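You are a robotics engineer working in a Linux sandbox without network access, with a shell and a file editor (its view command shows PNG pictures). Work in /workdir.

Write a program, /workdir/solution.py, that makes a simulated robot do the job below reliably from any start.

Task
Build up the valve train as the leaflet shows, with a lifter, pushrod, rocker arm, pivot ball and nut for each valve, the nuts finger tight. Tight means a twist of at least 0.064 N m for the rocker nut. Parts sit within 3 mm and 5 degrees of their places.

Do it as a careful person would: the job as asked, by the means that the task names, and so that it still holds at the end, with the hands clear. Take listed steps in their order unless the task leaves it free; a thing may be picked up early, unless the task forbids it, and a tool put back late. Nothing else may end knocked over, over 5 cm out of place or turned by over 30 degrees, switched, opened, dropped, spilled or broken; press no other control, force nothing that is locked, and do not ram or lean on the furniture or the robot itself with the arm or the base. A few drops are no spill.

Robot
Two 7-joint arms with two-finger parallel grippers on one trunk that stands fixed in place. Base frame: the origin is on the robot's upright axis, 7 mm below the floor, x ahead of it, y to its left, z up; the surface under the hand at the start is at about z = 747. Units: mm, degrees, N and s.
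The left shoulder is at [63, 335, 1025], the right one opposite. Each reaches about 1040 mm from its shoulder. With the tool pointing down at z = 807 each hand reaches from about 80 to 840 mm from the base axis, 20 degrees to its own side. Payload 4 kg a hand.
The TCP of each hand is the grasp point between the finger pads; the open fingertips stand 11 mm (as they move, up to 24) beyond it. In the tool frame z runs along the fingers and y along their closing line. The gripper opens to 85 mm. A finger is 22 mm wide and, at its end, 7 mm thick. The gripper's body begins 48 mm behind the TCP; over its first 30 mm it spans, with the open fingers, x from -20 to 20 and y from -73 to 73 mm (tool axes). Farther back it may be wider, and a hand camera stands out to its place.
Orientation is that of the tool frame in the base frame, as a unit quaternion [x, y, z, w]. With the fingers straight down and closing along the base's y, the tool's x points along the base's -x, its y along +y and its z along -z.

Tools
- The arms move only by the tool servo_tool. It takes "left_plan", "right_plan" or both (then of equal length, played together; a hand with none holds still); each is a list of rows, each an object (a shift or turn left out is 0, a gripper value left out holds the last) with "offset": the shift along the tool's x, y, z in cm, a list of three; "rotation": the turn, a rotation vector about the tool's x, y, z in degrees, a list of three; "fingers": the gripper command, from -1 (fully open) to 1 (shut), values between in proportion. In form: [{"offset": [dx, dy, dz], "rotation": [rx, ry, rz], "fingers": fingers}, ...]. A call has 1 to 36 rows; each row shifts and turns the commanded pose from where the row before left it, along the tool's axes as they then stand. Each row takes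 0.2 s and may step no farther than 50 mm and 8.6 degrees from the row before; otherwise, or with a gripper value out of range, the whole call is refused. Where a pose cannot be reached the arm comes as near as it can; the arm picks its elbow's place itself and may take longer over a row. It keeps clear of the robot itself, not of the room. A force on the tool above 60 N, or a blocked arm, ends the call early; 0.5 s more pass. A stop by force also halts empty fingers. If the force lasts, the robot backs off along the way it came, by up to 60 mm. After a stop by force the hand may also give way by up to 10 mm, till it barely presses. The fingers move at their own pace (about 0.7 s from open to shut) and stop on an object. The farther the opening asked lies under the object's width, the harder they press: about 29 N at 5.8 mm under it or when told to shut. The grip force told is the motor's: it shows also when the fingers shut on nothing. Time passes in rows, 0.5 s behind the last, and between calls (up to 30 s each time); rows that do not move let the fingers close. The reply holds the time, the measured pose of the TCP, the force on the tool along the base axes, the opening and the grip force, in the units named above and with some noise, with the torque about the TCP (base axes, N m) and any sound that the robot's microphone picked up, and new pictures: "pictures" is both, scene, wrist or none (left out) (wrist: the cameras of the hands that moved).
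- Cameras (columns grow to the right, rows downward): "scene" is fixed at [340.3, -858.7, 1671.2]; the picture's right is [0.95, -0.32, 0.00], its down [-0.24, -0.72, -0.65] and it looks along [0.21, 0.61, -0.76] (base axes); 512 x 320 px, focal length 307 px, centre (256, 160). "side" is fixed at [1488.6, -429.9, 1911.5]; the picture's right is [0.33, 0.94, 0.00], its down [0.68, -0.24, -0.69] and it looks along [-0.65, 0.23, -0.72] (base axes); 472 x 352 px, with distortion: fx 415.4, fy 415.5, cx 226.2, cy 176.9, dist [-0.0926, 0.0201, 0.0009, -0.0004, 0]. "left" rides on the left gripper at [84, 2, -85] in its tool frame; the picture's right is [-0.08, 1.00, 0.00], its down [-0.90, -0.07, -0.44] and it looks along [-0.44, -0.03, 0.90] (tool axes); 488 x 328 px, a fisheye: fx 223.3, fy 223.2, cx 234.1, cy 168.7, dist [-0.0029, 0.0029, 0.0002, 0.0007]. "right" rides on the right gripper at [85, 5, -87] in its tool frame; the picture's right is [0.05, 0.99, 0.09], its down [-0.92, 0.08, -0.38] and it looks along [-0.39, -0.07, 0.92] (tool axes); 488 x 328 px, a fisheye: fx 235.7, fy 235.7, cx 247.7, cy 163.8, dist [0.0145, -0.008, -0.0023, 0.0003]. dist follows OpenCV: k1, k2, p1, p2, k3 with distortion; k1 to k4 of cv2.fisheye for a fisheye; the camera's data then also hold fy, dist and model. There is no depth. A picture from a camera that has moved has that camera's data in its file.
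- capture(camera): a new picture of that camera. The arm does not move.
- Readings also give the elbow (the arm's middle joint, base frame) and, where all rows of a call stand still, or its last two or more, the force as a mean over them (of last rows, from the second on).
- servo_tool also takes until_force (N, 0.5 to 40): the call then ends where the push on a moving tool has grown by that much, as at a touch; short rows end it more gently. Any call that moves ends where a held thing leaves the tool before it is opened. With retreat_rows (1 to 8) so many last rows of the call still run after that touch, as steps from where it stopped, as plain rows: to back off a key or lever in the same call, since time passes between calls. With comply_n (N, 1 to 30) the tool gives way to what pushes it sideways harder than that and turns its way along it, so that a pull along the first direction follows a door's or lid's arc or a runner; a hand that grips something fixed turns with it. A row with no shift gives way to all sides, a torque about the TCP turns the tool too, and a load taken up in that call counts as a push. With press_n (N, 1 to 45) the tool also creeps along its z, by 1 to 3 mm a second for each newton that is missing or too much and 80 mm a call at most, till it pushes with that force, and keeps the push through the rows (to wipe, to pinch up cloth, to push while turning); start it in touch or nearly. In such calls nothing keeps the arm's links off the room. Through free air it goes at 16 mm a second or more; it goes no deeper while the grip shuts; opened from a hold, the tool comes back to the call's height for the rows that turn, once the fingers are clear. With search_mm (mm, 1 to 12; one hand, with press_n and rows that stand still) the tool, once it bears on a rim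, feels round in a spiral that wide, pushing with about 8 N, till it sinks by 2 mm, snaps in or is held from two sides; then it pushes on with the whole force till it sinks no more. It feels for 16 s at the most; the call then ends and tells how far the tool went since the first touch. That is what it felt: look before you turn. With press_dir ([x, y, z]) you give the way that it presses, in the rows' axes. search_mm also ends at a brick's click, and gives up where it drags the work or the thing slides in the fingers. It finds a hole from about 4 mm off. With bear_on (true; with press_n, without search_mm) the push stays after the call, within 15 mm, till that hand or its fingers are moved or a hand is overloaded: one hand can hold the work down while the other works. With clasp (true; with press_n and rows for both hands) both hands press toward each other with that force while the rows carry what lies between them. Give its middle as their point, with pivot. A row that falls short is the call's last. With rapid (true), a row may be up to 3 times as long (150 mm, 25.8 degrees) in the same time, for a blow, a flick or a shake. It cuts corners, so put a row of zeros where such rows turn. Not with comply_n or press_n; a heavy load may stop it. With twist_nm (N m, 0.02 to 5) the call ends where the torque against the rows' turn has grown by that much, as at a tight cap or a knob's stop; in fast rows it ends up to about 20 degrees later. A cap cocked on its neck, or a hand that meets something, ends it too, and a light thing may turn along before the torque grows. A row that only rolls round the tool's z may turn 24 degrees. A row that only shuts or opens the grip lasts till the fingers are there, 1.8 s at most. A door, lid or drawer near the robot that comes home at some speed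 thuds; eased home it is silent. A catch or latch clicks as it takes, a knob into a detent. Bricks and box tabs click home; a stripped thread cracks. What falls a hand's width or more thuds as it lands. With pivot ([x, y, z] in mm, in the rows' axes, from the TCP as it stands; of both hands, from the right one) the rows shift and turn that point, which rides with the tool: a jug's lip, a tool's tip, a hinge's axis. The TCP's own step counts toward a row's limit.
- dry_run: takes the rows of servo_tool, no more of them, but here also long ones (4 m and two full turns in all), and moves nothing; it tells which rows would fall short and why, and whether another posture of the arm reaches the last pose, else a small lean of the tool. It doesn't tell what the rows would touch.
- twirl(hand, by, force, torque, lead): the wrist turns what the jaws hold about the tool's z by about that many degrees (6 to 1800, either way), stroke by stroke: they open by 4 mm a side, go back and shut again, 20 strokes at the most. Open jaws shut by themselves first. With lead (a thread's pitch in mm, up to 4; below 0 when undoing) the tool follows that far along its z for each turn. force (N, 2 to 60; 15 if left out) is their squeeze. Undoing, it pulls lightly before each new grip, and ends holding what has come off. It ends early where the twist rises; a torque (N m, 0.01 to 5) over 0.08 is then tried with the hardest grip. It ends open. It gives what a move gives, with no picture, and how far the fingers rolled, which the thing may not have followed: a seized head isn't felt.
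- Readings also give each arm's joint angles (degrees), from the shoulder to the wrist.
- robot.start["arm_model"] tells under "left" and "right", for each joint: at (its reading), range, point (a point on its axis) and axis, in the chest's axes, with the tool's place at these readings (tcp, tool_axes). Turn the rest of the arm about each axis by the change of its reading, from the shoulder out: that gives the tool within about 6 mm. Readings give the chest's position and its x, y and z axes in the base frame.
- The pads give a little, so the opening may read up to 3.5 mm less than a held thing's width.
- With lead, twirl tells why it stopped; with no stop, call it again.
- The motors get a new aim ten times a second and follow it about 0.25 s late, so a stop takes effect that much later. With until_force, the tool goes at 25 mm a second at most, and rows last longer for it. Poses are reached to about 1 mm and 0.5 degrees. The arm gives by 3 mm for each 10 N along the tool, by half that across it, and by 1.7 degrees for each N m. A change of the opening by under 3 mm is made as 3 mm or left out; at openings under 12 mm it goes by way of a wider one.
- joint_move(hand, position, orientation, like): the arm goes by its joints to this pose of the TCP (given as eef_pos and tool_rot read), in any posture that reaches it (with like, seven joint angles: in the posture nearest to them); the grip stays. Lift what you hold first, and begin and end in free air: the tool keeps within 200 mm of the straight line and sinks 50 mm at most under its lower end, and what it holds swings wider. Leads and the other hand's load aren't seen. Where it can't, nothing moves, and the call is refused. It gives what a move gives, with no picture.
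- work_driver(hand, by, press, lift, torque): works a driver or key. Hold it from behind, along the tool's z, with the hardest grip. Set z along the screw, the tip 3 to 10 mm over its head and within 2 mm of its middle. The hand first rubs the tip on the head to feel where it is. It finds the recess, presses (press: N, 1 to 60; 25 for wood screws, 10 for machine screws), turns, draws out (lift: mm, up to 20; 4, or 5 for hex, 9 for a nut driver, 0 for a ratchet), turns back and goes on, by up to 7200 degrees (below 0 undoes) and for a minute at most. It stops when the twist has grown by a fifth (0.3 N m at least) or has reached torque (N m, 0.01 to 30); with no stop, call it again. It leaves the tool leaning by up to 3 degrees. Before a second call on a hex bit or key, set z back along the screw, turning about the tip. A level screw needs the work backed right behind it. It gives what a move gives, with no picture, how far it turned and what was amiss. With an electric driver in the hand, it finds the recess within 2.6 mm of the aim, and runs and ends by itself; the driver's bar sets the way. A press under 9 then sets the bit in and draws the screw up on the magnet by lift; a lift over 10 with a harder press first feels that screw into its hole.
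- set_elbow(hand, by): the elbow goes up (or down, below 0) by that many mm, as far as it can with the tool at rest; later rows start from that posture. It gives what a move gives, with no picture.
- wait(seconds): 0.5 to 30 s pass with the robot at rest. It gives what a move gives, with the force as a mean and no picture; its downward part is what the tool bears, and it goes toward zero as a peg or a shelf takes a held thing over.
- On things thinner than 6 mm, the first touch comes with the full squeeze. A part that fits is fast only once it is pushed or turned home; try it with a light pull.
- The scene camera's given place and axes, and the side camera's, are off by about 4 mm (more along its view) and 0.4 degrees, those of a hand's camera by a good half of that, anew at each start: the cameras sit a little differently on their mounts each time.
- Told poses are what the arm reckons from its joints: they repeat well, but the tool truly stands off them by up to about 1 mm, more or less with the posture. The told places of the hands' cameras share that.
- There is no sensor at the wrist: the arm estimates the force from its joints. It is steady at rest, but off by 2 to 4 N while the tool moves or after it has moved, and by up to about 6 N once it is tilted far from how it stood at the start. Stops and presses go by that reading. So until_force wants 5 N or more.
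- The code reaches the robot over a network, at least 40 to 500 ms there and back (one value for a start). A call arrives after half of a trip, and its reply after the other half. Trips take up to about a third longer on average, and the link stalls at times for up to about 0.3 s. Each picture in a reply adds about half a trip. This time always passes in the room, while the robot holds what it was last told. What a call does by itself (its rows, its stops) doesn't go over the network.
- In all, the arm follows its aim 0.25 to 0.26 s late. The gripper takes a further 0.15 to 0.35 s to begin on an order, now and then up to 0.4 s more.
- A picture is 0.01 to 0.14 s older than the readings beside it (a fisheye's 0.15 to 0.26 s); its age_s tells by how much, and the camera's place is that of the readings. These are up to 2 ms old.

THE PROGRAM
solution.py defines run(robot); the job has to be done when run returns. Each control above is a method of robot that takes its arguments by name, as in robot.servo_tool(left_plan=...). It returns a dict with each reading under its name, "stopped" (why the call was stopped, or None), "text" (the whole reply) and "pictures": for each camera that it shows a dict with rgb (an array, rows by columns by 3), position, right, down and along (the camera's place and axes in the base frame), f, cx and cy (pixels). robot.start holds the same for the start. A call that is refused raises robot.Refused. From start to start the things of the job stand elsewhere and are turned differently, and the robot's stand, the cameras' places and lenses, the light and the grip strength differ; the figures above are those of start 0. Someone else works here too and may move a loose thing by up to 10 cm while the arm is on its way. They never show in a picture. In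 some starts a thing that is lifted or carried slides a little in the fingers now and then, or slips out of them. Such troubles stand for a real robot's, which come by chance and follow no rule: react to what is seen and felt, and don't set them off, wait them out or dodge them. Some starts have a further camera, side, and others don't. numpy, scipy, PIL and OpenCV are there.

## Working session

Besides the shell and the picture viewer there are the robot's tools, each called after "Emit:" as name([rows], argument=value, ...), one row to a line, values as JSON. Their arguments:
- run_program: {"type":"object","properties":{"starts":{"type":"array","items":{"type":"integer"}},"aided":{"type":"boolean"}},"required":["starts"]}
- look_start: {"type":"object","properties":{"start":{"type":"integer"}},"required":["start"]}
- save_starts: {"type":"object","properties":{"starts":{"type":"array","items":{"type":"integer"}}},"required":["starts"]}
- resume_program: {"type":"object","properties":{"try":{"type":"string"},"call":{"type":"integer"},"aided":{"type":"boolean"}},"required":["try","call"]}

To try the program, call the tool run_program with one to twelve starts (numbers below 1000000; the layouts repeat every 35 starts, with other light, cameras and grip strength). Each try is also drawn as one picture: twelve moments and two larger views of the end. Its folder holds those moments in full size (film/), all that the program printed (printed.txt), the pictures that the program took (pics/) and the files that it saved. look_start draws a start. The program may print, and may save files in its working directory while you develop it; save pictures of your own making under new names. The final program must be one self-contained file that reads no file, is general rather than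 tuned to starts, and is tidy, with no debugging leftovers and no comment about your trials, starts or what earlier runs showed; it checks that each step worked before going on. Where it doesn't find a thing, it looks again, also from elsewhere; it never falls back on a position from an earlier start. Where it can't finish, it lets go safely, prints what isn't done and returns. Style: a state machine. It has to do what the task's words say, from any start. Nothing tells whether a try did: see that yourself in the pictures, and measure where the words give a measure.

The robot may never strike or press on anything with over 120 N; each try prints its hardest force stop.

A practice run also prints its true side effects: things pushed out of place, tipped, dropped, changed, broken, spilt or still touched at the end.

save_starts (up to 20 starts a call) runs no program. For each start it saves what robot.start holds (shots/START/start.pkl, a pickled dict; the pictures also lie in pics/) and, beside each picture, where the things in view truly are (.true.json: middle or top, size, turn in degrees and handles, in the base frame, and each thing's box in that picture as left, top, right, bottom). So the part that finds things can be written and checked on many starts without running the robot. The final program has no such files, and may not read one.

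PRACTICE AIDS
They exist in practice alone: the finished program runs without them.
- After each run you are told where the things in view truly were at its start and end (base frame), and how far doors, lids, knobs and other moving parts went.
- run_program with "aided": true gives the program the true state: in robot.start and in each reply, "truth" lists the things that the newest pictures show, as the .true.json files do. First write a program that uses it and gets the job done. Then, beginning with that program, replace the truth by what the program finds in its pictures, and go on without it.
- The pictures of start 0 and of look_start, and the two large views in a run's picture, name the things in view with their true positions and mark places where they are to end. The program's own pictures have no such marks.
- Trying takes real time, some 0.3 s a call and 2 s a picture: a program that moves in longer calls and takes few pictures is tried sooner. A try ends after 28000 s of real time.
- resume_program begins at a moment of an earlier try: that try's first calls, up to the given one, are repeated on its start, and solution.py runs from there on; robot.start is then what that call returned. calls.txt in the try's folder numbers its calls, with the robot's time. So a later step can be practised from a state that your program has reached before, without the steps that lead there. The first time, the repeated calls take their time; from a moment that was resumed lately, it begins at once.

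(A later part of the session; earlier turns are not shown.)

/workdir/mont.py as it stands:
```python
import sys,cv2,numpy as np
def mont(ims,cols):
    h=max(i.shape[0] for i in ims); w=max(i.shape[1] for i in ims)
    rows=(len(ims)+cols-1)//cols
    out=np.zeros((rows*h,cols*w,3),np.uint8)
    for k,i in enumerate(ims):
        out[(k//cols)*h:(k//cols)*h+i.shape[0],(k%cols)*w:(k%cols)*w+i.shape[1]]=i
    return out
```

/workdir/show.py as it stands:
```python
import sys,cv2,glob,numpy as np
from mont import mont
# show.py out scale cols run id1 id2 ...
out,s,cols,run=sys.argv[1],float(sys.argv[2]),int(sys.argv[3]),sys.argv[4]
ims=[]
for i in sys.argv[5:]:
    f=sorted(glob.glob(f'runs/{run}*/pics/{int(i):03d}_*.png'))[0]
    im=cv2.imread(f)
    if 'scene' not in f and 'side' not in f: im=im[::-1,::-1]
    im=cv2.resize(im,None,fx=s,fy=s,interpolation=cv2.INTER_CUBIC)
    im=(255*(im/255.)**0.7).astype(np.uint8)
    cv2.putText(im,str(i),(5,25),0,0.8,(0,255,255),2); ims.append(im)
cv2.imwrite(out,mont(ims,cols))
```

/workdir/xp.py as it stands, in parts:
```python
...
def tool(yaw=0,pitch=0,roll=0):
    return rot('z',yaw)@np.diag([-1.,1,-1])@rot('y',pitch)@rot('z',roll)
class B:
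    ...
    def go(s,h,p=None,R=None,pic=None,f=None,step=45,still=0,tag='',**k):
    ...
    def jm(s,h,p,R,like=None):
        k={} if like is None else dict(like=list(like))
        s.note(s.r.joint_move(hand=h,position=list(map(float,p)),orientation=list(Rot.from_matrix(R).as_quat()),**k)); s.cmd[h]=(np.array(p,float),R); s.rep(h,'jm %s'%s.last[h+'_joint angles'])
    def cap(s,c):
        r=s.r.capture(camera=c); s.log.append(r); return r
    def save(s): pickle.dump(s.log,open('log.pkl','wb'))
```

```bash
cd /workdir; grep -v '^left_\|^chest' runs/005*/printed.txt | cut -c1-260 | head -75
```

```text
1 r jm [24.3, 11.7, 24.0, 103.0, -5.0, 66.4, 1.3] t 8.0 p [ 430.  -300.1 1000.1] e [ 0.  -0.1  0.1] [-0.2  0.1  0. ] F [1.3, -1.9, -0.8] gap 85.1 0.0 
time_s: 8.0
right_eef_pos: [430.0, -300.1, 1000.1]
right_tool_rot: [1.0, 0.0, -0.001, 0.002]
right_contact_force: [1.3, -1.9, -0.8]
right_moment: [0.2, 0.05, 0.07]
right_finger_gap: 85.1
right_grip_force: 0.0
right_joint angles: [24.3, 11.7, 24.0, 103.0, -5.0, 66.4, 1.3]
right_elbow: [141.9, -299.0, 1436.0]
2 r zero t 9.0 p [ 430.  -300.1 1000.1] e [ 0.  -0.1  0.1] [-0.2  0.1  0.1] F [1.0, -1.8, -1.0] gap 85.1 0.2 
3 r  t 10.8 p [ 400.3 -320.7  800.1] e [ 0.3 -0.7  0.1] [-0.2  0.1  0. ] F [1.4, -1.4, -0.2] gap 85.1 0.1 
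4 r zero t 11.7 p [ 400.2 -320.3  800.3] e [ 0.2 -0.3  0.3] [-0.2  0.1  0.1] F [1.9, -1.1, -0.3] gap 85.1 0.0 
5 r zero t 13.7 p [ 400.2 -320.3  800.2] e [ 0.2 -0.3  0.2] [-0.2  0.1  0.1] F [1.7, -1.3, 0.0] gap 85.1 0.0 
6 r  t 14.7 p [ 400.2 -320.3  800.2] e [-0.1 -0.3  0.2] [-0.2  0.1  0.1] F [1.6, -1.2, -0.2] gap 85.1 0.0 
7 r  t 15.7 p [ 400.2 -320.3  800.2] e [-0.4 -0.3  0.2] [-0.2  0.1  0.1] F [1.8, -1.3, 0.0] gap 85.1 0.2 
8 r  t 16.7 p [ 401.3 -319.6  800.2] e [0.4 0.4 0.2] [-0.2  0.1  0.1] F [1.0, -1.3, -1.0] gap 85.1 0.1 
9 r  t 17.7 p [ 401.4 -319.6  800.2] e [0.2 0.4 0.2] [-0.2  0.1  0.1] F [0.8, -1.4, -1.0] gap 85.1 0.0 
10 r  t 18.7 p [ 401.4 -319.6  800.2] e [-0.1  0.4  0.2] [-0.2  0.1  0.1] F [0.9, -1.6, -0.9] gap 85.1 0.0 
11 r  t 19.7 p [ 402.  -320.1  800.1] e [ 0.2 -0.1  0.1] [-0.2  0.1  0.1] F [0.4, -1.3, -0.8] gap 85.1 0.1 
12 r  t 20.7 p [ 402. -320.  800.] e [0.5 0.  0. ] [-0.2  0.1  0.1] F [0.1, -1.3, -0.8] gap 85.1 0.1 
13 r  t 21.6 p [ 401.1 -319.8  800.1] e [-0.1  0.2  0.1] [-0.2  0.1  0.1] F [1.3, -1.6, -1.0] gap 85.1 0.1 
14 r  t 22.6 p [ 401.1 -319.8  800.1] e [0.2 0.2 0.1] [-0.2  0.1  0.1] F [1.4, -1.4, -0.8] gap 85.1 0.1 
15 r  t 23.6 p [ 401.1 -319.8  800.1] e [0.5 0.2 0.1] [-0.2  0.1  0.1] F [1.3, -1.4, -0.9] gap 85.1 0.1 
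16 r  t 24.6 p [ 400.3 -319.4  800.2] e [0.  0.6 0.2] [-0.2  0.1  0.1] F [1.1, -1.5, -0.4] gap 85.1 0.2 
17 r  t 25.6 p [ 400.3 -319.4  800.3] e [0.3 0.6 0.3] [-0.2  0.1  0.1] F [1.1, -1.4, -0.5] gap 85.1 0.1 
18 r  t 26.6 p [ 400.3 -319.4  800.2] e [ 0.3 -0.4  0.2] [-0.2  0.1  0.1] F [1.4, -1.4, -0.4] gap 85.1 0.2 
19 r  t 27.6 p [ 399.6 -317.6  800. ] e [-0.4  0.4  0. ] [-0.2  0.1  0.1] F [1.7, -1.3, 0.2] gap 85.1 0.1 
20 r  t 28.5 p [ 399.4 -316.8  800. ] e [-0.6  0.2  0. ] [-0.2  0.1  0.1] F [1.1, -2.1, 0.4] gap 85.1 0.1 
21 r  t 29.5 p [ 400.3 -318.5  800.4] e [ 0.3 -0.5  0.4] [-0.2  0.1  0.1] F [0.4, -0.9, -0.5] gap 85.1 0.0 
22 r  t 30.5 p [ 399.9 -319.2  799.9] e [-0.1 -0.2 -0.1] [-0.2  0.1  0.1] F [1.3, -1.6, 0.1] gap 85.1 0.0 
23 r  t 31.5 p [ 399.5 -320.2  800.1] e [-0.5 -0.2  0.1] [-0.2  0.1  0.1] F [0.8, -0.3, 0.0] gap 85.1 0.0 
dict_keys(['stopped', 'text', 'taken', 'truth', 'pictures']) taken
25 r  t 33.9 p [ 400.4 -320.   780.3] e [0.4 0.  0.3] [-0.2  0.1  0.1] F [-0.5, -1.4, 1.0] gap 85.1 0.1 
26 r f-1.00 t 34.9 p [ 400.4 -320.   780.2] e [0.4 0.  0.2] [-0.2  0.1  0.1] F [-0.4, -1.4, 1.1] gap 85.1 0.1 
27 r touch t 41.0 p [ 400.  -320.1  758. ] e [ 0.  -0.1 12. ] [-0.1  0.1  0.1] F [-0.1, -1.8, 0.5] gap 85.1 0.4 stopped in row 26 (right hand): the force on the tool changed by as much as was asked; the commanded pose now lies on the row's line, as far along a
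28 r zero t 42.4 p [ 400.  -320.1  758. ] e [0. 0. 0.] [0. 0. 0.] F [0.1, -1.7, 0.4] gap 85.1 0.0 
29 r  t 43.8 p [ 400.2 -320.1  759.3] e [0.2 0.  0.3] [-0.1 -0.   0. ] F [-0.2, -1.3, -0.9] gap 85.1 0.0 
30 r  t 45.8 p [ 400.1 -319.7  780.1] e [0.1 0.3 0.1] [-0.1 -0.1  0. ] F [1.0, -0.5, -0.4] gap 64.5 0.0 
31 r f-0.50 t 46.8 p [ 400.1 -319.7  780. ] e [0.1 0.3 0. ] [-0.1 -0.1  0. ] F [1.1, -0.6, -0.5] gap 64.5 0.1 
32 r touch t 51.4 p [ 399.8 -319.9  765. ] e [-0.2  0.1 19. ] [-0.  -0.1  0. ] F [0.1, -3.0, 1.3] gap 64.5 0.0 stopped in row 18 (right hand): the force on the tool changed by as much as was asked; the commanded pose now lies on the row's line, as far along as
33 r zero t 52.8 p [ 399.9 -319.7  765.1] e [0.1 0.2 0.1] [-0.1  0.   0.1] F [0.1, -2.9, 0.9] gap 64.5 0.4 
34 r  t 54.1 p [ 399.9 -319.7  766.1] e [0.1 0.2 0.1] [-0.1 -0.  -0. ] F [0.8, -2.5, 0.6] gap 64.5 0.1 
35 r  t 56.3 p [ 400.4 -320.3  779.5] e [ 0.4 -0.3 -0.5] [-0.1 -0.1  0. ] F [0.4, -0.7, -0.1] gap 42.5 0.1 
36 r f0.00 t 57.3 p [ 400.4 -320.3  779.6] e [ 0.4 -0.3 -0.4] [-0.1 -0.1  0. ] F [0.3, -0.9, 0.0] gap 42.5 0.0 
37 r touch t 61.0 p [ 400.4 -320.1  769.5] e [ 0.4 -0.1 23.5] [-0.1 -0.1  0. ] F [0.4, -1.4, 2.5] gap 42.5 0.1 stopped in row 14 (right hand): the force on the tool changed by as much as was asked; the commanded pose now lies on the row's line, as far along as
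38 r zero t 62.3 p [ 400.5 -320.   769.5] e [0.1 0.1 0. ] [-0.   0.   0.1] F [0.4, -1.2, 2.1] gap 42.5 0.1 
39 r  t 63.7 p [ 400.6 -319.8  770.6] e [0.2 0.3 0.1] [0. 0. 0.] F [1.0, 0.0, 0.4] gap 42.5 0.1 
40 r  t 65.7 p [ 399.8 -319.6  779.7] e [-0.2  0.4 -0.3] [0.1 0.3 0. ] F [0.6, -1.5, -0.3] gap 32.3 0.1 
41 r f0.25 t 66.7 p [ 399.9 -319.6  779.8] e [-0.1  0.4 -0.2] [0.1 0.3 0. ] F [0.7, -1.5, -0.3] gap 32.3 0.1 
42 r touch t 69.9 p [ 400.  -319.6  770.6] e [ 0.   0.4 24.6] [0.1 0.3 0. ] F [1.6, -1.9, 0.3] gap 32.3 0.0 stopped in row 11 (right hand): the force on the tool changed by as much as was asked; the commanded pose now lies on the row's line, as far along as th
43 r zero t 71.3 p [ 400.2 -319.6  770.6] e [0.2 0.  0. ] [0. 0. 0.] F [1.6, -1.9, 0.1] gap 32.3 0.1 
44 r  t 72.7 p [ 400.1 -319.7  771.7] e [ 0.1 -0.1  0.1] [0. 0. 0.] F [1.9, -1.7, -0.8] gap 32.3 0.1 
45 r  t 74.7 p [ 399.3 -320.1  779.8] e [-0.7 -0.1 -0.2] [-0.1 -0.2  0. ] F [0.9, -0.9, 0.4] gap 21.1 0.1 
46 r f0.50 t 75.7 p [ 399.3 -320.1  779.9] e [-0.7 -0.1 -0.1] [-0.  -0.2  0. ] F [1.0, -1.0, 0.3] gap 21.1 0.1 
47 r touch t 79.0 p [ 399.7 -320.1  771.2] e [-0.3 -0.1 25.2] [-0.  -0.1  0. ] F [2.6, -1.3, 1.3] gap 21.1 0.0 stopped in row 12 (right hand): the force on the tool changed by as much as was asked; the commanded pose now lies on the row's line, as far along as
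48 r zero t 80.4 p [ 399.7 -320.1  771.2] e [0. 0. 0.] [ 0.  -0.1  0. ] F [2.5, -1.1, 0.9] gap 21.1 0.1 
49 r  t 81.8 p [ 399.6 -320.   772.4] e [-0.1  0.1  0.2] [ 0.  -0.1  0. ] F [1.8, -1.1, 0.5] gap 21.1 0.1 
50 r  t 83.7 p [ 399.4 -320.2  779.6] e [-0.6 -0.2 -0.4] [-0.1 -0.2  0. ] F [0.6, -0.3, -0.9] gap 10.3 0.0 
51 r f0.75 t 84.7 p [ 399.5 -320.2  779.6] e [-0.5 -0.2 -0.4] [-0.  -0.2  0. ] F [0.9, 0.0, -0.7] gap 10.3 0.0 
52 r touch t 87.8 p [ 400.3 -319.8  771.4] e [ 0.3  0.2 25.4] [-0.  -0.2  0. ] F [-0.9, -0.2, 1.8] gap 10.3 0.0 stopped in row 11 (right hand): the force on the tool changed by as much as was asked; the commanded pose now lies on the row's line, as far along a
53 r zero t 89.2 p [ 400.3 -319.7  771.4] e [0.  0.1 0. ] [0. 0. 0.] F [-1.0, -0.3, 1.4] gap 10.3 0.0 
54 r  t 90.6 p [ 400.1 -320.5  772.5] e [-0.2 -0.7  0.1] [0. 0. 0.] F [-1.1, 0.0, 0.1] gap 10.3 0.0 
55 r  t 92.6 p [ 399.6 -320.5  779.7] e [-0.4 -0.5 -0.3] [0.2 0.3 0. ] F [-0.5, -0.2, -0.1] gap 0.0 21.6 
56 r f1.00 t 93.6 p [ 399.6 -320.5  779.7] e [-0.4 -0.5 -0.3] [0.2 0.3 0. ] F [-0.1, 0.0, 0.3] gap 0.0 22.1 
57 r touch t 96.7 p [ 399.8 -320.4  771.1] e [-0.2 -0.4 25.1] [0.2 0.3 0. ] F [0.5, -0.9, 0.4] gap 0.0 21.5 stopped in row 11 (right hand): the force on the tool changed by as much as was asked; the commanded pose now lies on the row's line, as far along as th
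time_s: 96.7
right_eef_pos: [399.8, -320.4, 771.1]
right_tool_rot: [1.0, 0.0, -0.003, -0.002]
right_contact_force: [0.5, -0.9, 0.4]
right_moment: [-0.07, 0.08, 0.26]
right_finger_gap: 0.0
right_grip_force: 21.5
right_joint angles: [10.6, 33.7, 12.6, 126.6, -19.6, 21.8, 18.3]
right_elbow: [291.9, -291.9, 1374.1]
```

```bash
cd /workdir; grep  '^{\|stopped in row 26' runs/005*/printed.txt | cut -c1-420
cat > solution.py <<'E'
import sys; sys.path.insert(0,'/workdir')
from xp import *
def run(robot):
    b=B(robot); h='right'; L='left'
    try:
        # engine with the left camera
        b.jm(h,[430,-420,1000],tool(180))
        b.jm(L,[450,50,1080],tool(180))
        for p,R in [([560,-100,1030],tool(180,10)),([600,-170,1010],tool(180,15)),([560,-170,980],tool(180,50)),([480,-170,850],tool(180,70)),([500,-120,880],tool(170,50)),([520,0,1000],tool(150,30)),([640,20,960],tool(90,50)),([640,-80,1020],tool(90,20)),([520,60,1050],tool(150,30))]:
            b.go(L,p,R); b.go(L,pic='wrist')
        # hold a rocker before the left camera
        b.go(L,[420,60,1000],tool(90,70))
        b.go(h,[425,-227,830],tool(180+51),f=0); b.go(h,pic='wrist')
        t=[t for t in b.last['truth'] if 'rocker' in t['name']][1]; print(t)
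        x,y,z=t['centre']
        b.go(h,[x,y,800],tool(180+51),pic='wrist',still=2)
        b.go(h,[x,y,773],step=10,pic='wrist',still=2)
        b.go(h,f=1,still=3,pic='wrist')
        b.go(h,[400,-200,900],step=20)
        b.go(h,[420,-60,960],tool(180))
        for R in [tool(180),tool(90),tool(135),tool(180),tool(270),tool(270,60),tool(270,90)]:
            b.go(h,R=R,still=2); b.cap(L)
        b.go(L,[420,10,980],still=2); b.cap(L)
        b.go(h,R=tool(270,90,90),still=2); b.cap(L)
        b.go(L,[420,200,1100],tool(90,90))
        for R in [tool(270),tool(180),tool(90)]:
            b.go(h,R=R,still=2); b.cap(L)
    finally: b.save(); print('.\n'*1500)
E
```

```text
27 r touch t 41.0 p [ 400.  -320.1  758. ] e [ 0.  -0.1 12. ] [-0.1  0.1  0.1] F [-0.1, -1.8, 0.5] gap 85.1 0.4 stopped in row 26 (right hand): the force on the tool changed by as much as was asked; the commanded pose now lies on the row's line, as far along as the tool got
{'stopped': None, 'text': 'right hand would fall short: row 1 (row 1: joint 4 at its end (1 is at the shoulder); short by 210.0 mm and 0.0 degrees; no clear posture reaches the last pose from here)', 'right hand would fall short': 'row 1 (row 1: joint 4 at its end (1 is at the shoulder); short by 210.0 mm and 0.0 degrees; no clear posture reaches the last pose from here)', 'truth': [{'name': 'hydraulic lifter', 'cent
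{'stopped': None, 'text': 'every row is in reach', 'every row is in reach': '', 'truth': [{'name': 'hydraulic lifter', 'centre': [613.0, 186.0, 782.0], 'size': [21.0, 21.0, 50.0], 'yaw': -143.0, 'tilt': 0, 'foot_top_z': [757.0, 807.0]}, {'name': 'pushrod', 'centre': [677.0, 194.0, 827.0], 'size': [8.0, 8.0, 139.0], 'yaw': -115.0, 'tilt': 1, 'foot_top_z': [757.0, 896.0]}, {'name': 'pressed rocker arm', 'centre': [465.
{'stopped': None, 'text': 'right hand would fall short: row 3 (row 3: joint 6, 7 at its end (1 is at the shoulder); short by 1.0 mm and 41.0 degrees; another posture of the arm reaches the last pose)', 'right hand would fall short': 'row 3 (row 3: joint 6, 7 at its end (1 is at the shoulder); short by 1.0 mm and 41.0 degrees; another posture of the arm reaches the last pose)', 'truth': [{'name': 'hydraulic lifter', '
```

Emit:
run_program(starts=[0], aided=true)

```text
start 0: the program ran to its end; ended at 108 s after 53 calls; force stops 0; side effects: vt rocker1 is still touched; picture: runs/006_start0/film.png
truly, at the start (base frame, mm): hydraulic lifter middle [613.0, 186.0, 782.0], turned -143.0 degrees; pushrod middle [677.0, 194.0, 827.0], turned -115.0 degrees; pressed rocker arm middle [465.0, -449.0, 757.0], turned -131.0 degrees; pivot ball middle [438.0, -351.0, 753.0], turned 163.0 degrees; hydraulic lifter middle [486.0, -66.0, 772.0], turned -49.0 degrees; pushrod middle [656.0, 149.0, 827.0], turned -115.0 degrees; pressed rocker arm middle [425.0, -227.0, 756.0], turned -39.0 degrees; pivot ball middle [481.0, -587.0, 753.0], turned -159.0 degrees; hydraulic lifter middle [680.0, 291.0, 772.0], turned 44.0 degrees; pushrod middle [635.0, 104.0, 827.0], turned -115.0 degrees; pressed rocker arm middle [622.0, -608.0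, 756.0], turned -109.0 degrees; pivot ball middle [705.0, -620.0, 753.0], turned 98.0 degrees; hydraulic lifter middle [546.0, 312.0, 772.0], turned -84.0 degrees; pushrod middle [614.0, 59.0, 827.0], turned -115.0 degrees; pressed rocker arm middle [835.0, -436.0, 756.0], turned -11.0 degrees; pivot ball middle [805.0, -181.0, 753.0], turned -176.0 degrees
truly, at the end (base frame, mm): hydraulic lifter middle [613.0, 186.0, 782.0], turned -143.0 degrees; pushrod middle [677.0, 194.0, 827.0], turned -115.0 degrees; pressed rocker arm middle [465.0, -449.0, 757.0], turned -131.0 degrees; pivot ball middle [438.0, -351.0, 753.0], turned 163.0 degrees; hydraulic lifter middle [486.0, -66.0, 772.0], turned -49.0 degrees; pushrod middle [656.0, 149.0, 827.0], turned -115.0 degrees; pressed rocker arm middle [420.0, -61.0, 943.0], turned -180.0 degrees; pivot ball middle [481.0, -587.0, 753.0], turned -159.0 degrees; hydraulic lifter middle [680.0, 291.0, 772.0], turned 44.0 degrees; pushrod middle [635.0, 104.0, 827.0], turned -115.0 degrees; pressed rocker arm middle [622.0, -608.0, 756.0], turned -109.0 degrees; pivot ball middle [705.0, -620.0, 753.0], turned 98.0 degrees; hydraulic lifter middle [546.0, 312.0, 772.0], turned -84.0 degrees; pushrod middle [614.0, 59.0, 827.0], turned -115.0 degrees; pressed rocker arm middle [835.0, -436.0, 756.0], turned -11.0 degrees; pivot ball middle [805.0, -181.0, 753.0], turned -176.0 degrees

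.
.
.
.
.
.
.
.
.
.
.
.
.
.
.
.
.
.
.
.
.
.
.
.
.
.
.
.
.
.
.
.
.
.
.
.
.
.
.
.
.
.
.
.
.
.
.
.
.
.
.
.
.
.
.
.
.
.
.
.
.
.
.
.
.
.
.
.
.
.
.
.
.
.
.
.
.
.
.
.
.
.
.
.
.
.
.
.
.
.
.
.
.
.
.
.
.
.
.
.
.
.
.
.
.
.
.
.
.
.
.
.
.
.
.
.
.
.
.
.
.
.
.
.
.
.
.
.
.
.
.
.
.
.
.
.
.
.
.
.
.
.
.
.
.
.
.
.
.
.
.
.
.
.
.
.
.
.
.
.
.
.
.
.
.
.
.
.
.
.
.
.
.
.
.
.
.
.
.
.
.
.
.
.
.
.
.
.
.
.
.
.
.
.
.
.
.
.
.
.
.
.
.
.
.
.
.
.
.
.
.
.
.
.
.
.
.
.
.
.
.
.
.
.
.
.
.
.
.
.
.
.
.
.
.
.
.
.
.
.
.
.
.
.
.
.
.
.
.
.
.
.
.
.
.
.
.
.
.
.
.
.
.
.
.
.
.
.
.
.
.
.
.
.
.
.
.
.
.
.
.
.
.
.
.
.
.
.
.
.
.
.
.
.
.
.
.
.
.
.
.
.
.
.
.
.
.
.
.
.
.
.
.
.
.
.
.
.
.
.
.
.
.
.
.
.
.
.
.
.
.
.
.
.
.
.
.
.
.
.
.
.
.
.
.
.
.
.
.
.
.
.
.
.
.
.
.
.
.
.
.
.
.
.
.
.
.
.
.
.
.
.
.
.
.
.
.
.
.
.
.
.
.
.
.
.
.
.
.
.
.
.
.
.
.
.
.
.
.
.
.
.
.
.
.
.
.
.
.
.
.
.
.
.
.
.
.
.
.
.
.
.
.
.
.
.
.
.
.
.
.
.
.
.
.
.
.
.
.
.
.
.
.
.
.
.
.
.
.
.
.
.
.
.
.
.
.
.
.
.
.
.
.
.
.
.
.
.
.
.
.
.
.
.
.
.
.
.
.
.
.
.
.
.
.
.
.
.
.
.
.
.
.
.
.
.
.
.
.
.
.
.
.
.
.
.
.
.
.
.
.
.
.
.
.
.
.
.
.
.
.
.
.
.
.
.
.
.
.
.
.
.
.
.
.
.
.
.
.
.
.
.
.
.
.
.
.
.
.
.
.
.
.
.
.
.
.
.
.
.
.
.
.
.
.
.
.
.
.
.
.
.
.
.
.
.
.
.
.
.
.
.
.
.
.
.
.
.
.
.
.
.
.
.
.
.
.
.
.
.
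.
.
.
.
.
.
.
.
.
.
.
.
.
.
.
.
.
.
.
.
.
.
.
.
.
.
.
.
.
.
.
.
.
.
.
.
.
.
.
.
.
.
.
.
.
.
.
.
.
.
.
.
.
.
.
.
.
.
.
.
.
.
.
.
.
.
.
.
.
.
.
.
.
.
.
.
.
.
.
.
.
.
.
.
.
.
.
.
.
.
.
.
.
.
.
.
.
.
.
.
.
.
.
.
.
.
.
.
.
.
.
.
.
.
.
.
.
.
.
.
.
.
.
.
.
.
.
.
.
.
.
.
.
.
.
.
.
.
.
.
.
.
.
.
.
.
.
.
.
.
.
.
.
.
.
.
.
.
.
.
.
.
.
.
.
.
.
.
.
.
.
.
.
.
.
.
.
.
.
.
.
.
.
.
.
.
.
.
.
.
.
.
.
.
.
.
.
.
.
.
.
.
.
.
.
.
.
.
.
.
.
.
.
.
.
.
.
.
.
.
.
.
.
.
.
.
.
.
.
.
.
.
.
.
.
.
.
.
.
.
.
.
.
.
.
.
.
.
.
.
.
.
.
.
.
.
.
.
.
.
.
.
.
.
.
.
.
.
.
.
.
.
.
.
.
.
.
.
.
.
.
.
.
.
.
.
.
.
.
.
.
.
.
.
.
.
.
.
.
.
.
.
.
.
.
.
.
.
.
.
.
.
.
.
.
.
.
.
.
.
.
.
.
.
.
.
.
.
.
.
.
.
.
.
.
.
.
.
.
.
.
.
.
.
.
.
.
.
.
.
.
.
.
.
.
.
.
.
.
.
.
.
.
.
.
.
.
.
.
.
.
.
.
.
.
.
.
.
.
.
.
.
.
.
.
.
.
.
.
.
.
.
.
.
.
.
.
.
.
.
.
.
.
.
.
.
.
.
.
.
.
.
.
.
.
.
.
.
.
.
.
.
.
.
.
.
.
.
.
.
.
.
.
.
.
.
.
.
.
.
.
.
.
.
.
.
.
.
.
.
.
.
.
.
.
.
.
.
.
.
.
.
.
.
.
.
.
.
.
.
.
.
.
.
.
.
.
.
.
.
.
.
.
.
.
.
.
.
.
.
.
.
.
.
.
.
.
.
.
.
.
.
.
.
.
.
.
.
.
.
.
.
.
.
.
.
.
.
.
.
.
.
.
.
.
.
.
.
.
.
.
.
.
.
.
.
.
.
.
.
.
.
.
.
.
.
.
.
.
.
.
.
.
.
.
.
.
.
.
.
.
.
.
.
.
.
.
.
.
.
.
.
.
.
.
.
.
.
.
.
.
.
.
.
.
.
.
.
.
.
.
.
.
.
.
.
.
.
.
.
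.
.
.
.
.
.
.
.
.
.
.
.
.
.
.
.
.
.
.
.
.
.
.
.
.
.
.
.
.
.
.
.
.
.
.
.
.
.
.
.
.
.
.
.
.
.
.
.
.
```

```bash
cd /workdir; grep -v '^\.$' runs/006*/printed.txt | cut -c1-150 | tail -32; ls runs/006*/pics/*.png | xargs -n1 basename | tr '\n' ' '
```

```text
12 l  t 35.3 p [ 499.7 -119.6  880.1] e [-0.3  0.4  0.1] [-0.1 -0.1 -0.2] F [-2.7, 0.5, -3.1] gap 85.1 0.0 
13 l  t 38.2 p [ 520.     0.6 1000. ] e [0.  0.6 0. ] [ 0.2  0.  -0.3] F [-1.1, -0.4, -1.9] gap 85.1 0.1 
14 l  t 39.2 p [ 520.     0.3 1000.1] e [0.  0.3 0.1] [ 0.2  0.1 -0.2] F [-1.0, -0.6, -2.0] gap 85.1 0.1 
15 l  t 41.8 p [640.2  20.3 959.9] e [ 0.2  0.3 -0.1] [-0.2  0.   0. ] F [0.9, 0.2, -2.2] gap 85.1 0.1 
16 l  t 42.8 p [640.1  20.  960.4] e [0.1 0.  0.4] [-0.1 -0.   0.1] F [0.8, 0.2, -2.0] gap 85.1 0.0 
17 l  t 44.9 p [ 639.4  -80.4 1020.5] e [-0.6 -0.4  0.5] [-0.2  0.2 -0. ] F [1.6, 0.4, -2.1] gap 85.1 0.0 
18 l  t 45.8 p [ 639.7  -80.  1020.2] e [-0.3  0.   0.2] [-0.2  0.2  0.1] F [1.4, 0.4, -2.1] gap 85.1 0.1 
19 l  t 48.6 p [ 519.4   60.5 1049.6] e [-0.6  0.5 -0.4] [-0.2  0.1  0. ] F [-0.6, 0.2, -2.8] gap 85.1 0.1 
20 l  t 49.6 p [ 519.5   60.2 1049.7] e [-0.5  0.2 -0.3] [-0.1  0.   0.1] F [-1.8, 0.2, -3.1] gap 85.1 0.1 
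21 l  t 52.5 p [ 419.2   59.3 1000.8] e [-0.8 -0.7  0.8] [-0.1 -0.1  0. ] F [-0.1, 1.4, -2.3] gap 85.1 0.1 
22 r  t 54.6 p [ 424.7 -226.9  829.6] e [-0.3  0.1 -0.4] [-0.2  0.2 -0.1] F [0.3, -1.9, 0.4] gap 42.5 0.0 
23 r  t 55.6 p [ 424.7 -227.2  829.9] e [-0.3 -0.2 -0.1] [-0.   0.1 -0.2] F [0.4, -2.3, 0.2] gap 42.5 0.0 
{'name': 'pressed rocker arm', 'centre': [425.0, -227.0, 756.0], 'size': [26.0, 77.0, 18.0], 'yaw': -39.0, 'tilt': 0, 'foot_top_z': [747.0, 765.0]}
24 r  t 57.2 p [ 424.8 -227.5  800. ] e [-0.2 -0.5  0. ] [-0.   0.1 -0.2] F [-0.1, -0.9, -0.1] gap 42.5 0.1 
25 r  t 59.1 p [ 424.8 -227.4  772.7] e [-0.2 -0.4 -0.3] [-0.   0.1 -0.2] F [0.1, -1.9, 0.5] gap 42.5 0.0 
26 r  t 61.2 p [ 425.1 -227.4  772.9] e [ 0.1 -0.4 -0.1] [-0.   0.1 -0.2] F [0.3, -2.0, 0.6] gap 26.0 28.7 
27 r  t 63.6 p [ 399.8 -200.2  899.7] e [-0.2 -0.2 -0.3] [-0.   0.1 -0.2] F [1.5, -1.5, -1.5] gap 26.0 28.8 
28 r  t 65.8 p [419.  -60.  959.7] e [-1.   0.  -0.3] [-0.  -0.1  0. ] F [0.7, -1.9, -2.8] gap 26.0 29.3 
29 r  t 67.1 p [418.9 -60.5 959.4] e [-1.1 -0.5 -0.6] [ 0.1 -0.1  0.1] F [0.5, -1.8, -2.2] gap 26.0 29.2 
31 r  t 71.2 p [419.5 -60.5 960.1] e [-0.5 -0.5  0.1] [-0.1 -0.1  0.2] F [1.5, -1.7, -0.3] gap 26.0 28.8 
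33 r  t 74.0 p [420.  -60.  959.9] e [ 0.   0.  -0.1] [-0.  -0.1 -0. ] F [0.4, -1.1, 0.2] gap 26.0 28.7 
35 r  t 76.8 p [419.8 -60.8 960. ] e [-0.2 -0.8  0. ] [-0.  -0.2 -0.1] F [-0.3, -0.8, -0.7] gap 26.0 29.4 
37 r  t 80.8 p [419.7 -60.9 960.5] e [-0.3 -0.9  0.5] [-0.  -0.2  0.2] F [0.6, -0.5, -0.5] gap 26.0 29.6 
39 r  t 84.0 p [419.6 -60.7 960.4] e [-0.4 -0.7  0.4] [-0.1  0.   0. ] F [1.8, -2.3, -0.9] gap 26.0 29.2 
41 r  t 86.5 p [420.1 -60.4 960. ] e [ 0.1 -0.4  0. ] [ 0.  -0.  -0.2] F [1.7, -2.2, 1.0] gap 26.0 28.7 
43 l  t 88.5 p [419.2   9.9 980.2] e [-0.8 -0.1  0.2] [-0.1 -0.   0.2] F [-0.7, 0.1, -3.5] gap 85.1 0.0 
45 r  t 92.5 p [419.8 -60.5 960. ] e [-0.2 -0.5  0. ] [ 0.2 -0.1 -0.2] F [3.1, -1.9, 0.3] gap 26.0 28.9 
47 l  t 94.9 p [ 418.8  199.5 1101.1] e [-1.2 -0.5  1.1] [0.2 0.1 0.1] F [-2.2, -0.1, -4.9] gap 85.1 0.0 
48 r  t 99.1 p [419.7 -60.7 960. ] e [-0.3 -0.7  0. ] [0.  0.  0.2] F [0.3, -1.2, -1.4] gap 26.0 28.9 
50 r  t 103.1 p [419.5 -60.5 959.8] e [-0.5 -0.5 -0.2] [0.2 0.1 0.3] F [0.8, -0.6, -0.4] gap 26.0 28.8 
52 r  t 107.1 p [420.1 -60.7 960. ] e [ 0.1 -0.7  0. ] [ 0.2 -0.   0. ] F [0.8, -0.6, 0.0] gap 26.0 28.9 

000_left.png 000_right.png 000_scene.png 000_side.png 006_left.png 008_left.png 011_left.png 014_left.png 016_left.png 019_left.png 021_left.png 024_left.png 026_left.png 030_right.png 031_right.png 032_right.png 034_right.png 039_left.png 042_left.png 044_left.png 047_left.png 049_left.png 052_left.png 054_left.png 056_left.png 059_left.png 063_left.png 065_left.png 068_left.png 
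```

```bash
cd /workdir; python3 show.py v/a.png 2 2 006 8 11 14 21; python3 show.py v/b.png 1.3 3 006 39 42 54 56 59 63 65 68 34
```

```text
(no output)
```

View /workdir/v/a.png

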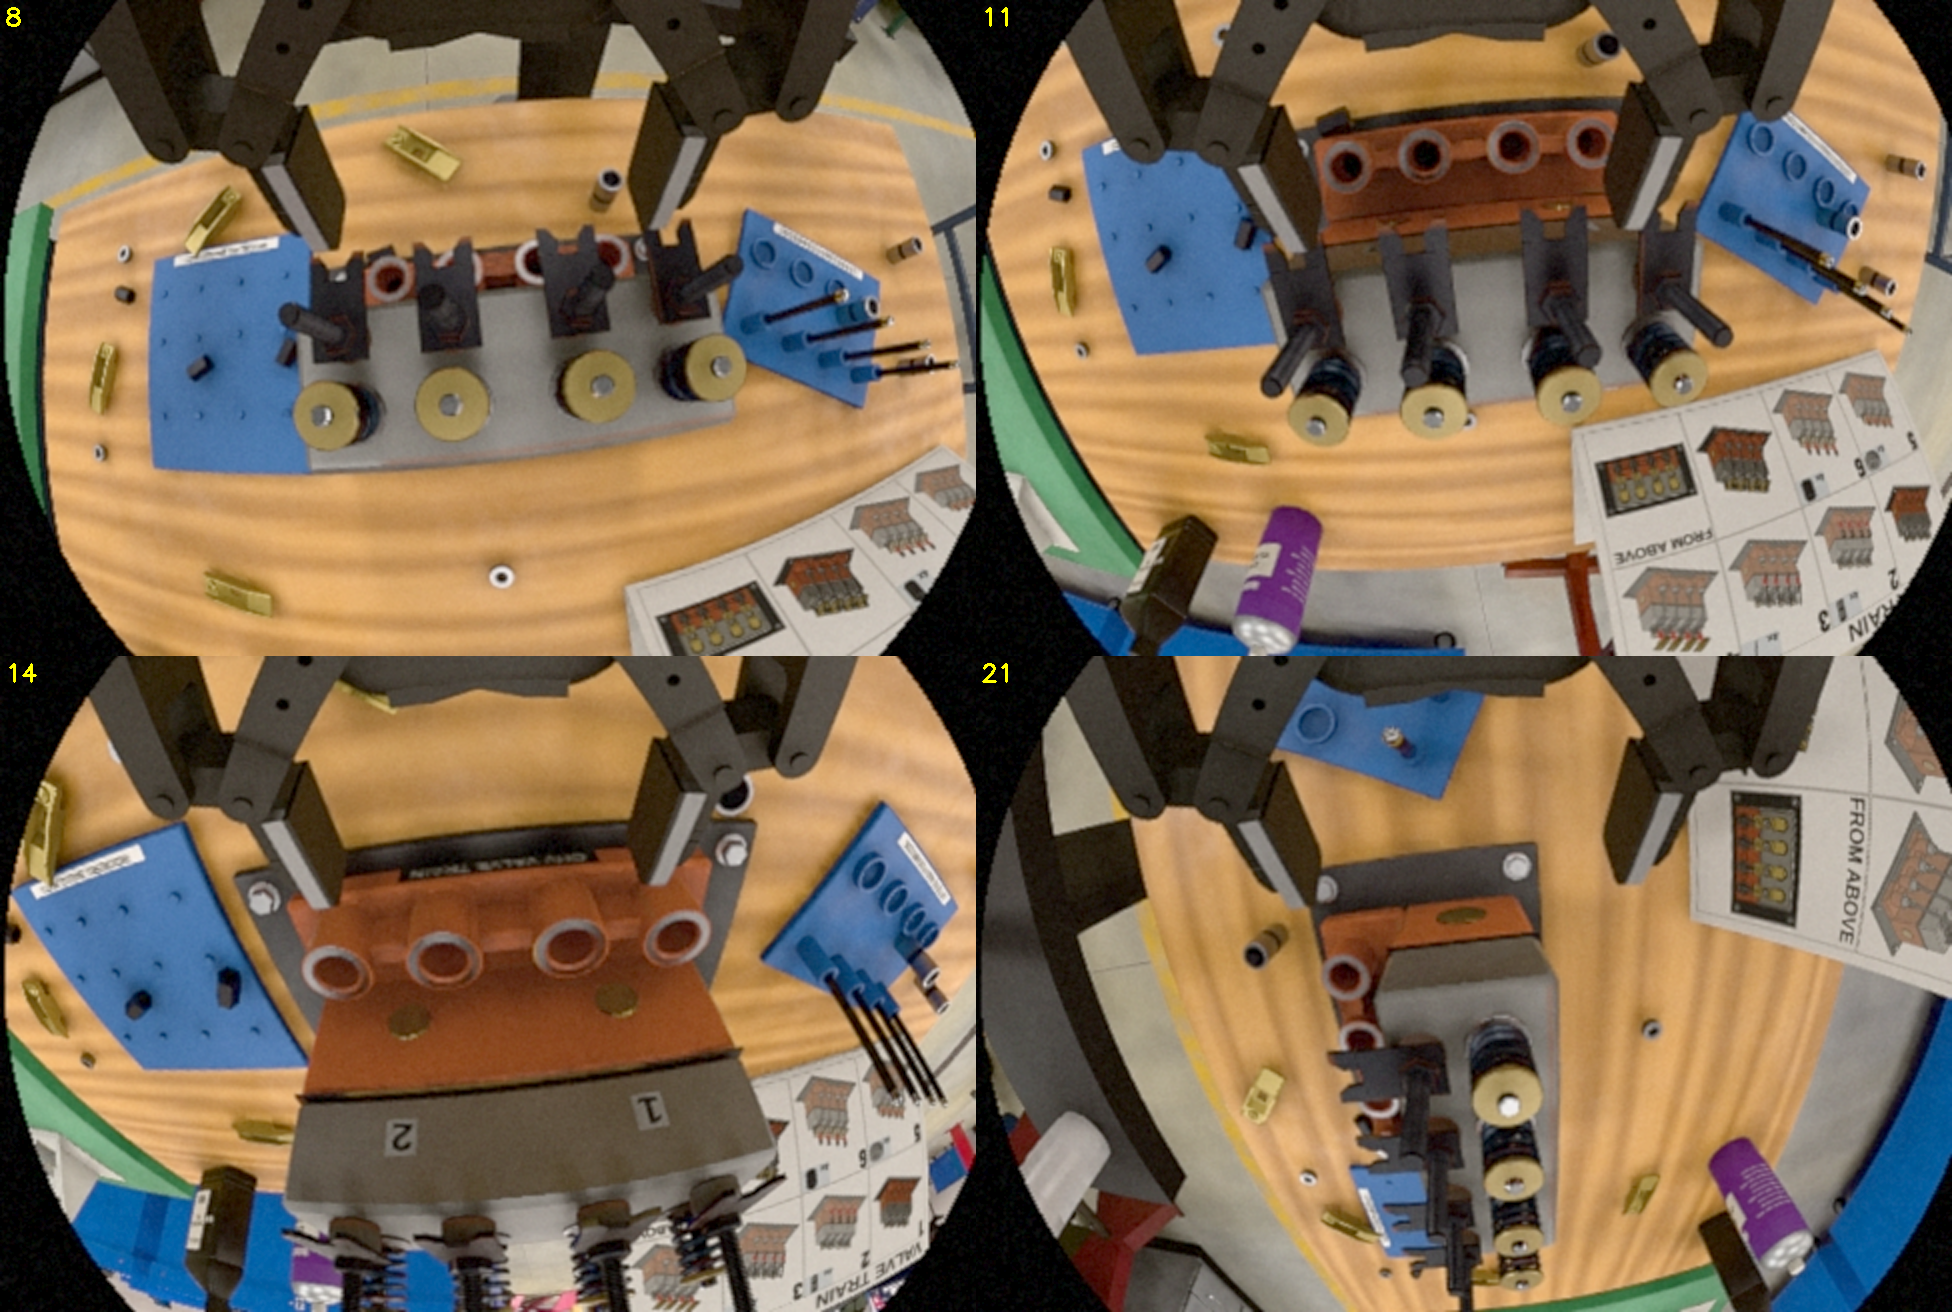

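View /workdir/v/b.png

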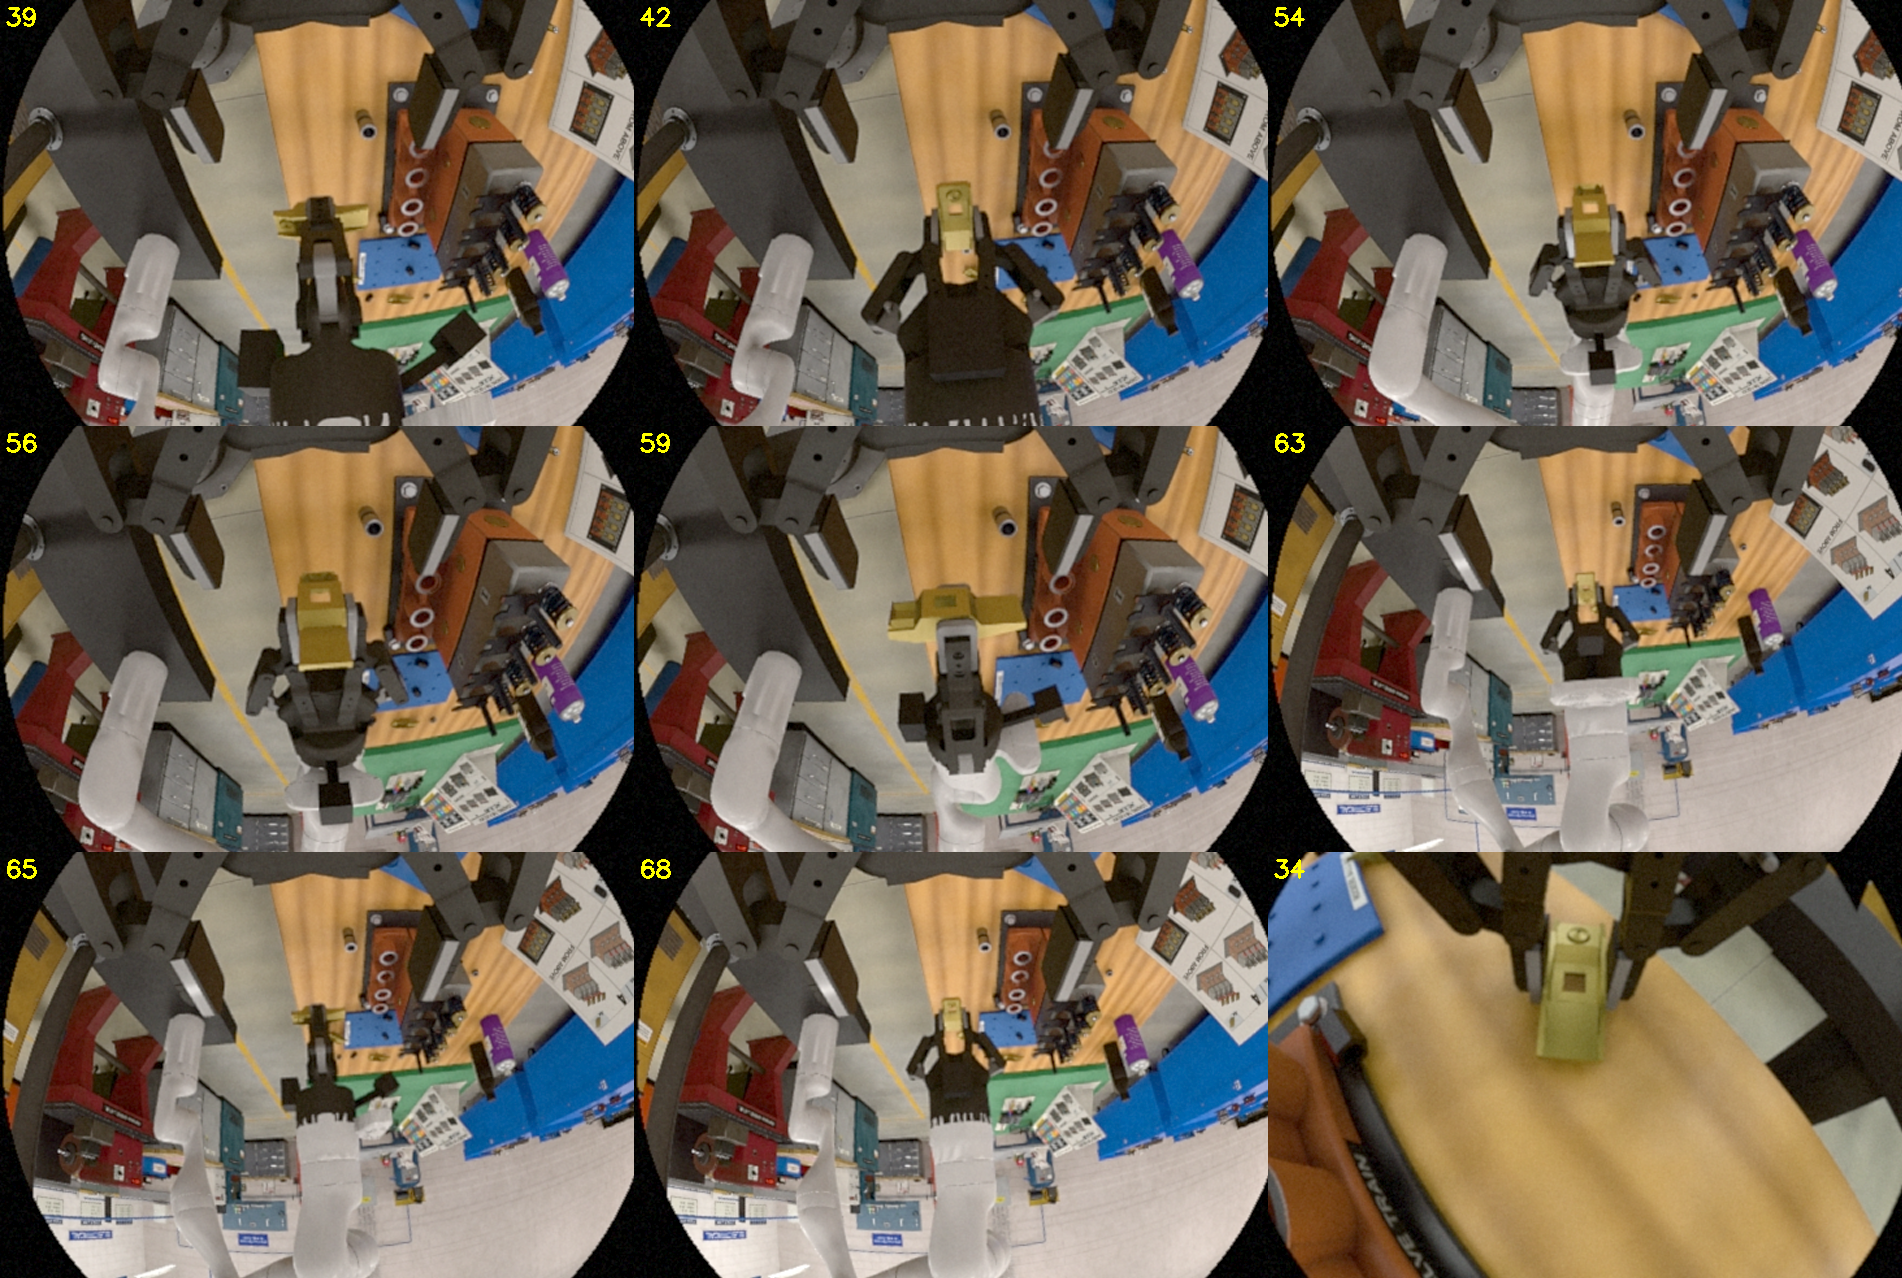

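```bash
cd /workdir; cat > ms.py <<'E'
"""measuring tools"""
import numpy as np,cv2,json,glob
from scipy.spatial.transform import Rotation as Rot
from mont import mont
np.set_printoptions(precision=2,suppress=True,linewidth=170)
class C:
    def __init__(s,d):
        s.p=np.array(d['position'],float); R=np.array([d['right'],d['down'],d['along']],float).T
        u,_,v=np.linalg.svd(R); s.R=u@v
        s.f=np.array([d['f'],d.get('fy',d['f'])]); s.c=np.array([d['cx'],d['cy']]); s.k=np.array(d.get('dist',[0]*4)); s.rgb=d.get('rgb'); s.model=d.get('model')
    def proj(s,X):
        q=(np.asarray(X,float)-s.p)@s.R
        if s.model!='fisheye':
            n=q[...,:2]/q[...,2:]; r2=(n**2).sum(-1,keepdims=True)
            return n*(1+s.k[0]*r2+s.k[1]*r2**2)*s.f+s.c
        r=np.hypot(q[...,0],q[...,1])+1e-9; t=np.arctan2(r,q[...,2]); t2=t*t
        td=t*(1+t2*(s.k[0]+t2*(s.k[1]+t2*(s.k[2]+t2*s.k[3]))))
        return q[...,:2]*(td/r)[...,None]*s.f+s.c
    def ray(s,uv):
        n=(np.asarray(uv,float)-s.c)/s.f; td=np.linalg.norm(n,axis=-1)+1e-9; t=td.copy()
        for _ in range(6):
            t2=t*t; t=td/(1+t2*(s.k[0]+t2*(s.k[1]+t2*(s.k[2]+t2*s.k[3]))))
        return np.concatenate([n*(np.sin(t)/td)[...,None],np.cos(t)[...,None]],-1)@s.R.T
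def load(run,i):
    f=sorted(glob.glob(f'/workdir/runs/{run}*/pics/{int(i):03d}_*.png'))[0]
    d=json.load(open(f[:-4]+'.json')); d['rgb']=cv2.imread(f)[...,::-1].copy(); return C(d)
def tri(obs):
    A=np.zeros((3,3));b=np.zeros(3)
    for c,uv in obs:
        d=c.ray(uv);M=np.eye(3)-np.outer(d,d);A+=M;b+=M@c.p
    X=np.linalg.solve(A,b); return X,np.array([np.linalg.norm(c.proj(X)-uv) for c,uv in obs])
def ortho(c,o,ex,ey,xr,yr,s,grid=10,g=0.6):
    xs=np.arange(xr[0],xr[1],1/s);ys=np.arange(yr[1],yr[0],-1/s)
    X=np.array(o,float)+xs[None,:,None]*np.array(ex)+ys[:,None,None]*np.array(ey)
    uv=c.proj(X).astype(np.float32)
    im=cv2.remap(c.rgb,uv[...,0],uv[...,1],cv2.INTER_CUBIC)[...,::-1]
    im=(255*(im/255.)**g).astype(np.uint8).copy()
    if grid:
        for x in range(int(np.ceil(xr[0]/grid))*grid,int(xr[1]),grid):
            for y in range(int(np.ceil(yr[0]/grid))*grid,int(yr[1])+1,grid):
                cv2.circle(im,(round((x-xr[0])*s),round((yr[1]-y)*s)),1,(255,255,0) if x and y else (255,0,255),-1)
            cv2.putText(im,str(x),(round((x-xr[0])*s)-8,im.shape[0]-4),0,.35,(0,255,0))
        for y in range(int(np.ceil(yr[0]/grid))*grid,int(yr[1])+1,grid): cv2.putText(im,str(y),(0,round((yr[1]-y)*s)+4),0,.35,(0,255,0))
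    return im
E
cat > m1.py <<'E'
from ms import *
c={i:load('006',i) for i in (6,8,11,14,16,19,21,24,26,39,42,54,56,59,63,65,68)}
def u(x,y): return np.array([487-((x%976)-.5)/2,327-((y%656)-.5)/2])
for n,o in dict(r1=[(8,321,415),(11,1318,426),(21,1521,1283)],r2=[(8,451,404),(11,1433,418),(21,1518,1246)],r3=[(8,602,385),(11,1572,401),(21,1514,1185)],r4=[(8,722,366),(11,1683,383),(21,1508,1105)],
  s1=[(8,292,316),(11,1274,384)],s2=[(8,432,295),(11,1415,374)],s3=[(8,600,277),(11,1587,355)],s4=[(8,732,265),(11,1720,334)],
  b1=[(11,1344,165),(14,338,970)],b2=[(11,1425,155),(14,444,961)],b3=[(11,1514,147),(14,571,948)],b4=[(11,1592,141),(14,678,937),(21,1345,977)]).items():
    print(n,*tri([(c[i],u(x,y)) for i,x,y in o]))
ims=[ortho(c[65],[419.5,-60.5,959.8],[1,0,0],[0,0,1],(-100,140),(-40,260),3,20),ortho(c[63],[419.7,-60.7,960],[1,0,0],[0,0,1],(-100,100),(-40,260),3,20),ortho(c[39],[418.9,-60.5,959.4],[1,0,0],[0,0,1],(-80,120),(-40,160),3,20)]
cv2.imwrite('v/a.png',mont(ims,3))
E
python3 m1.py
```

```text
r1 [ 658.08 -241.23  950.24] [3.01 2.65 3.48]
r2 [ 656.02 -190.46  950.76] [3.32 2.87 4.09]
r3 [ 653.82 -133.53  950.55] [3.19 2.34 4.5 ]
r4 [651.75 -82.45 951.08] [3.26 1.62 5.07]
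s1 [ 625.48 -243.86  971.71] [1.13 1.12]
s2 [ 623.03 -192.23  974.13] [0.52 0.52]
s3 [ 620.95 -135.79  974.09] [0.56 0.56]
s4 [618.65 -83.27 972.71] [0.45 0.45]
b1 [ 563.72 -246.78  808.75] [0.47 0.65]
b2 [ 562.63 -194.5   809.87] [0.49 0.7 ]
b3 [ 561.07 -137.26  809.33] [0.27 0.39]
b4 [556.3  -85.45 811.51] [1.02 1.32 1.71]
```

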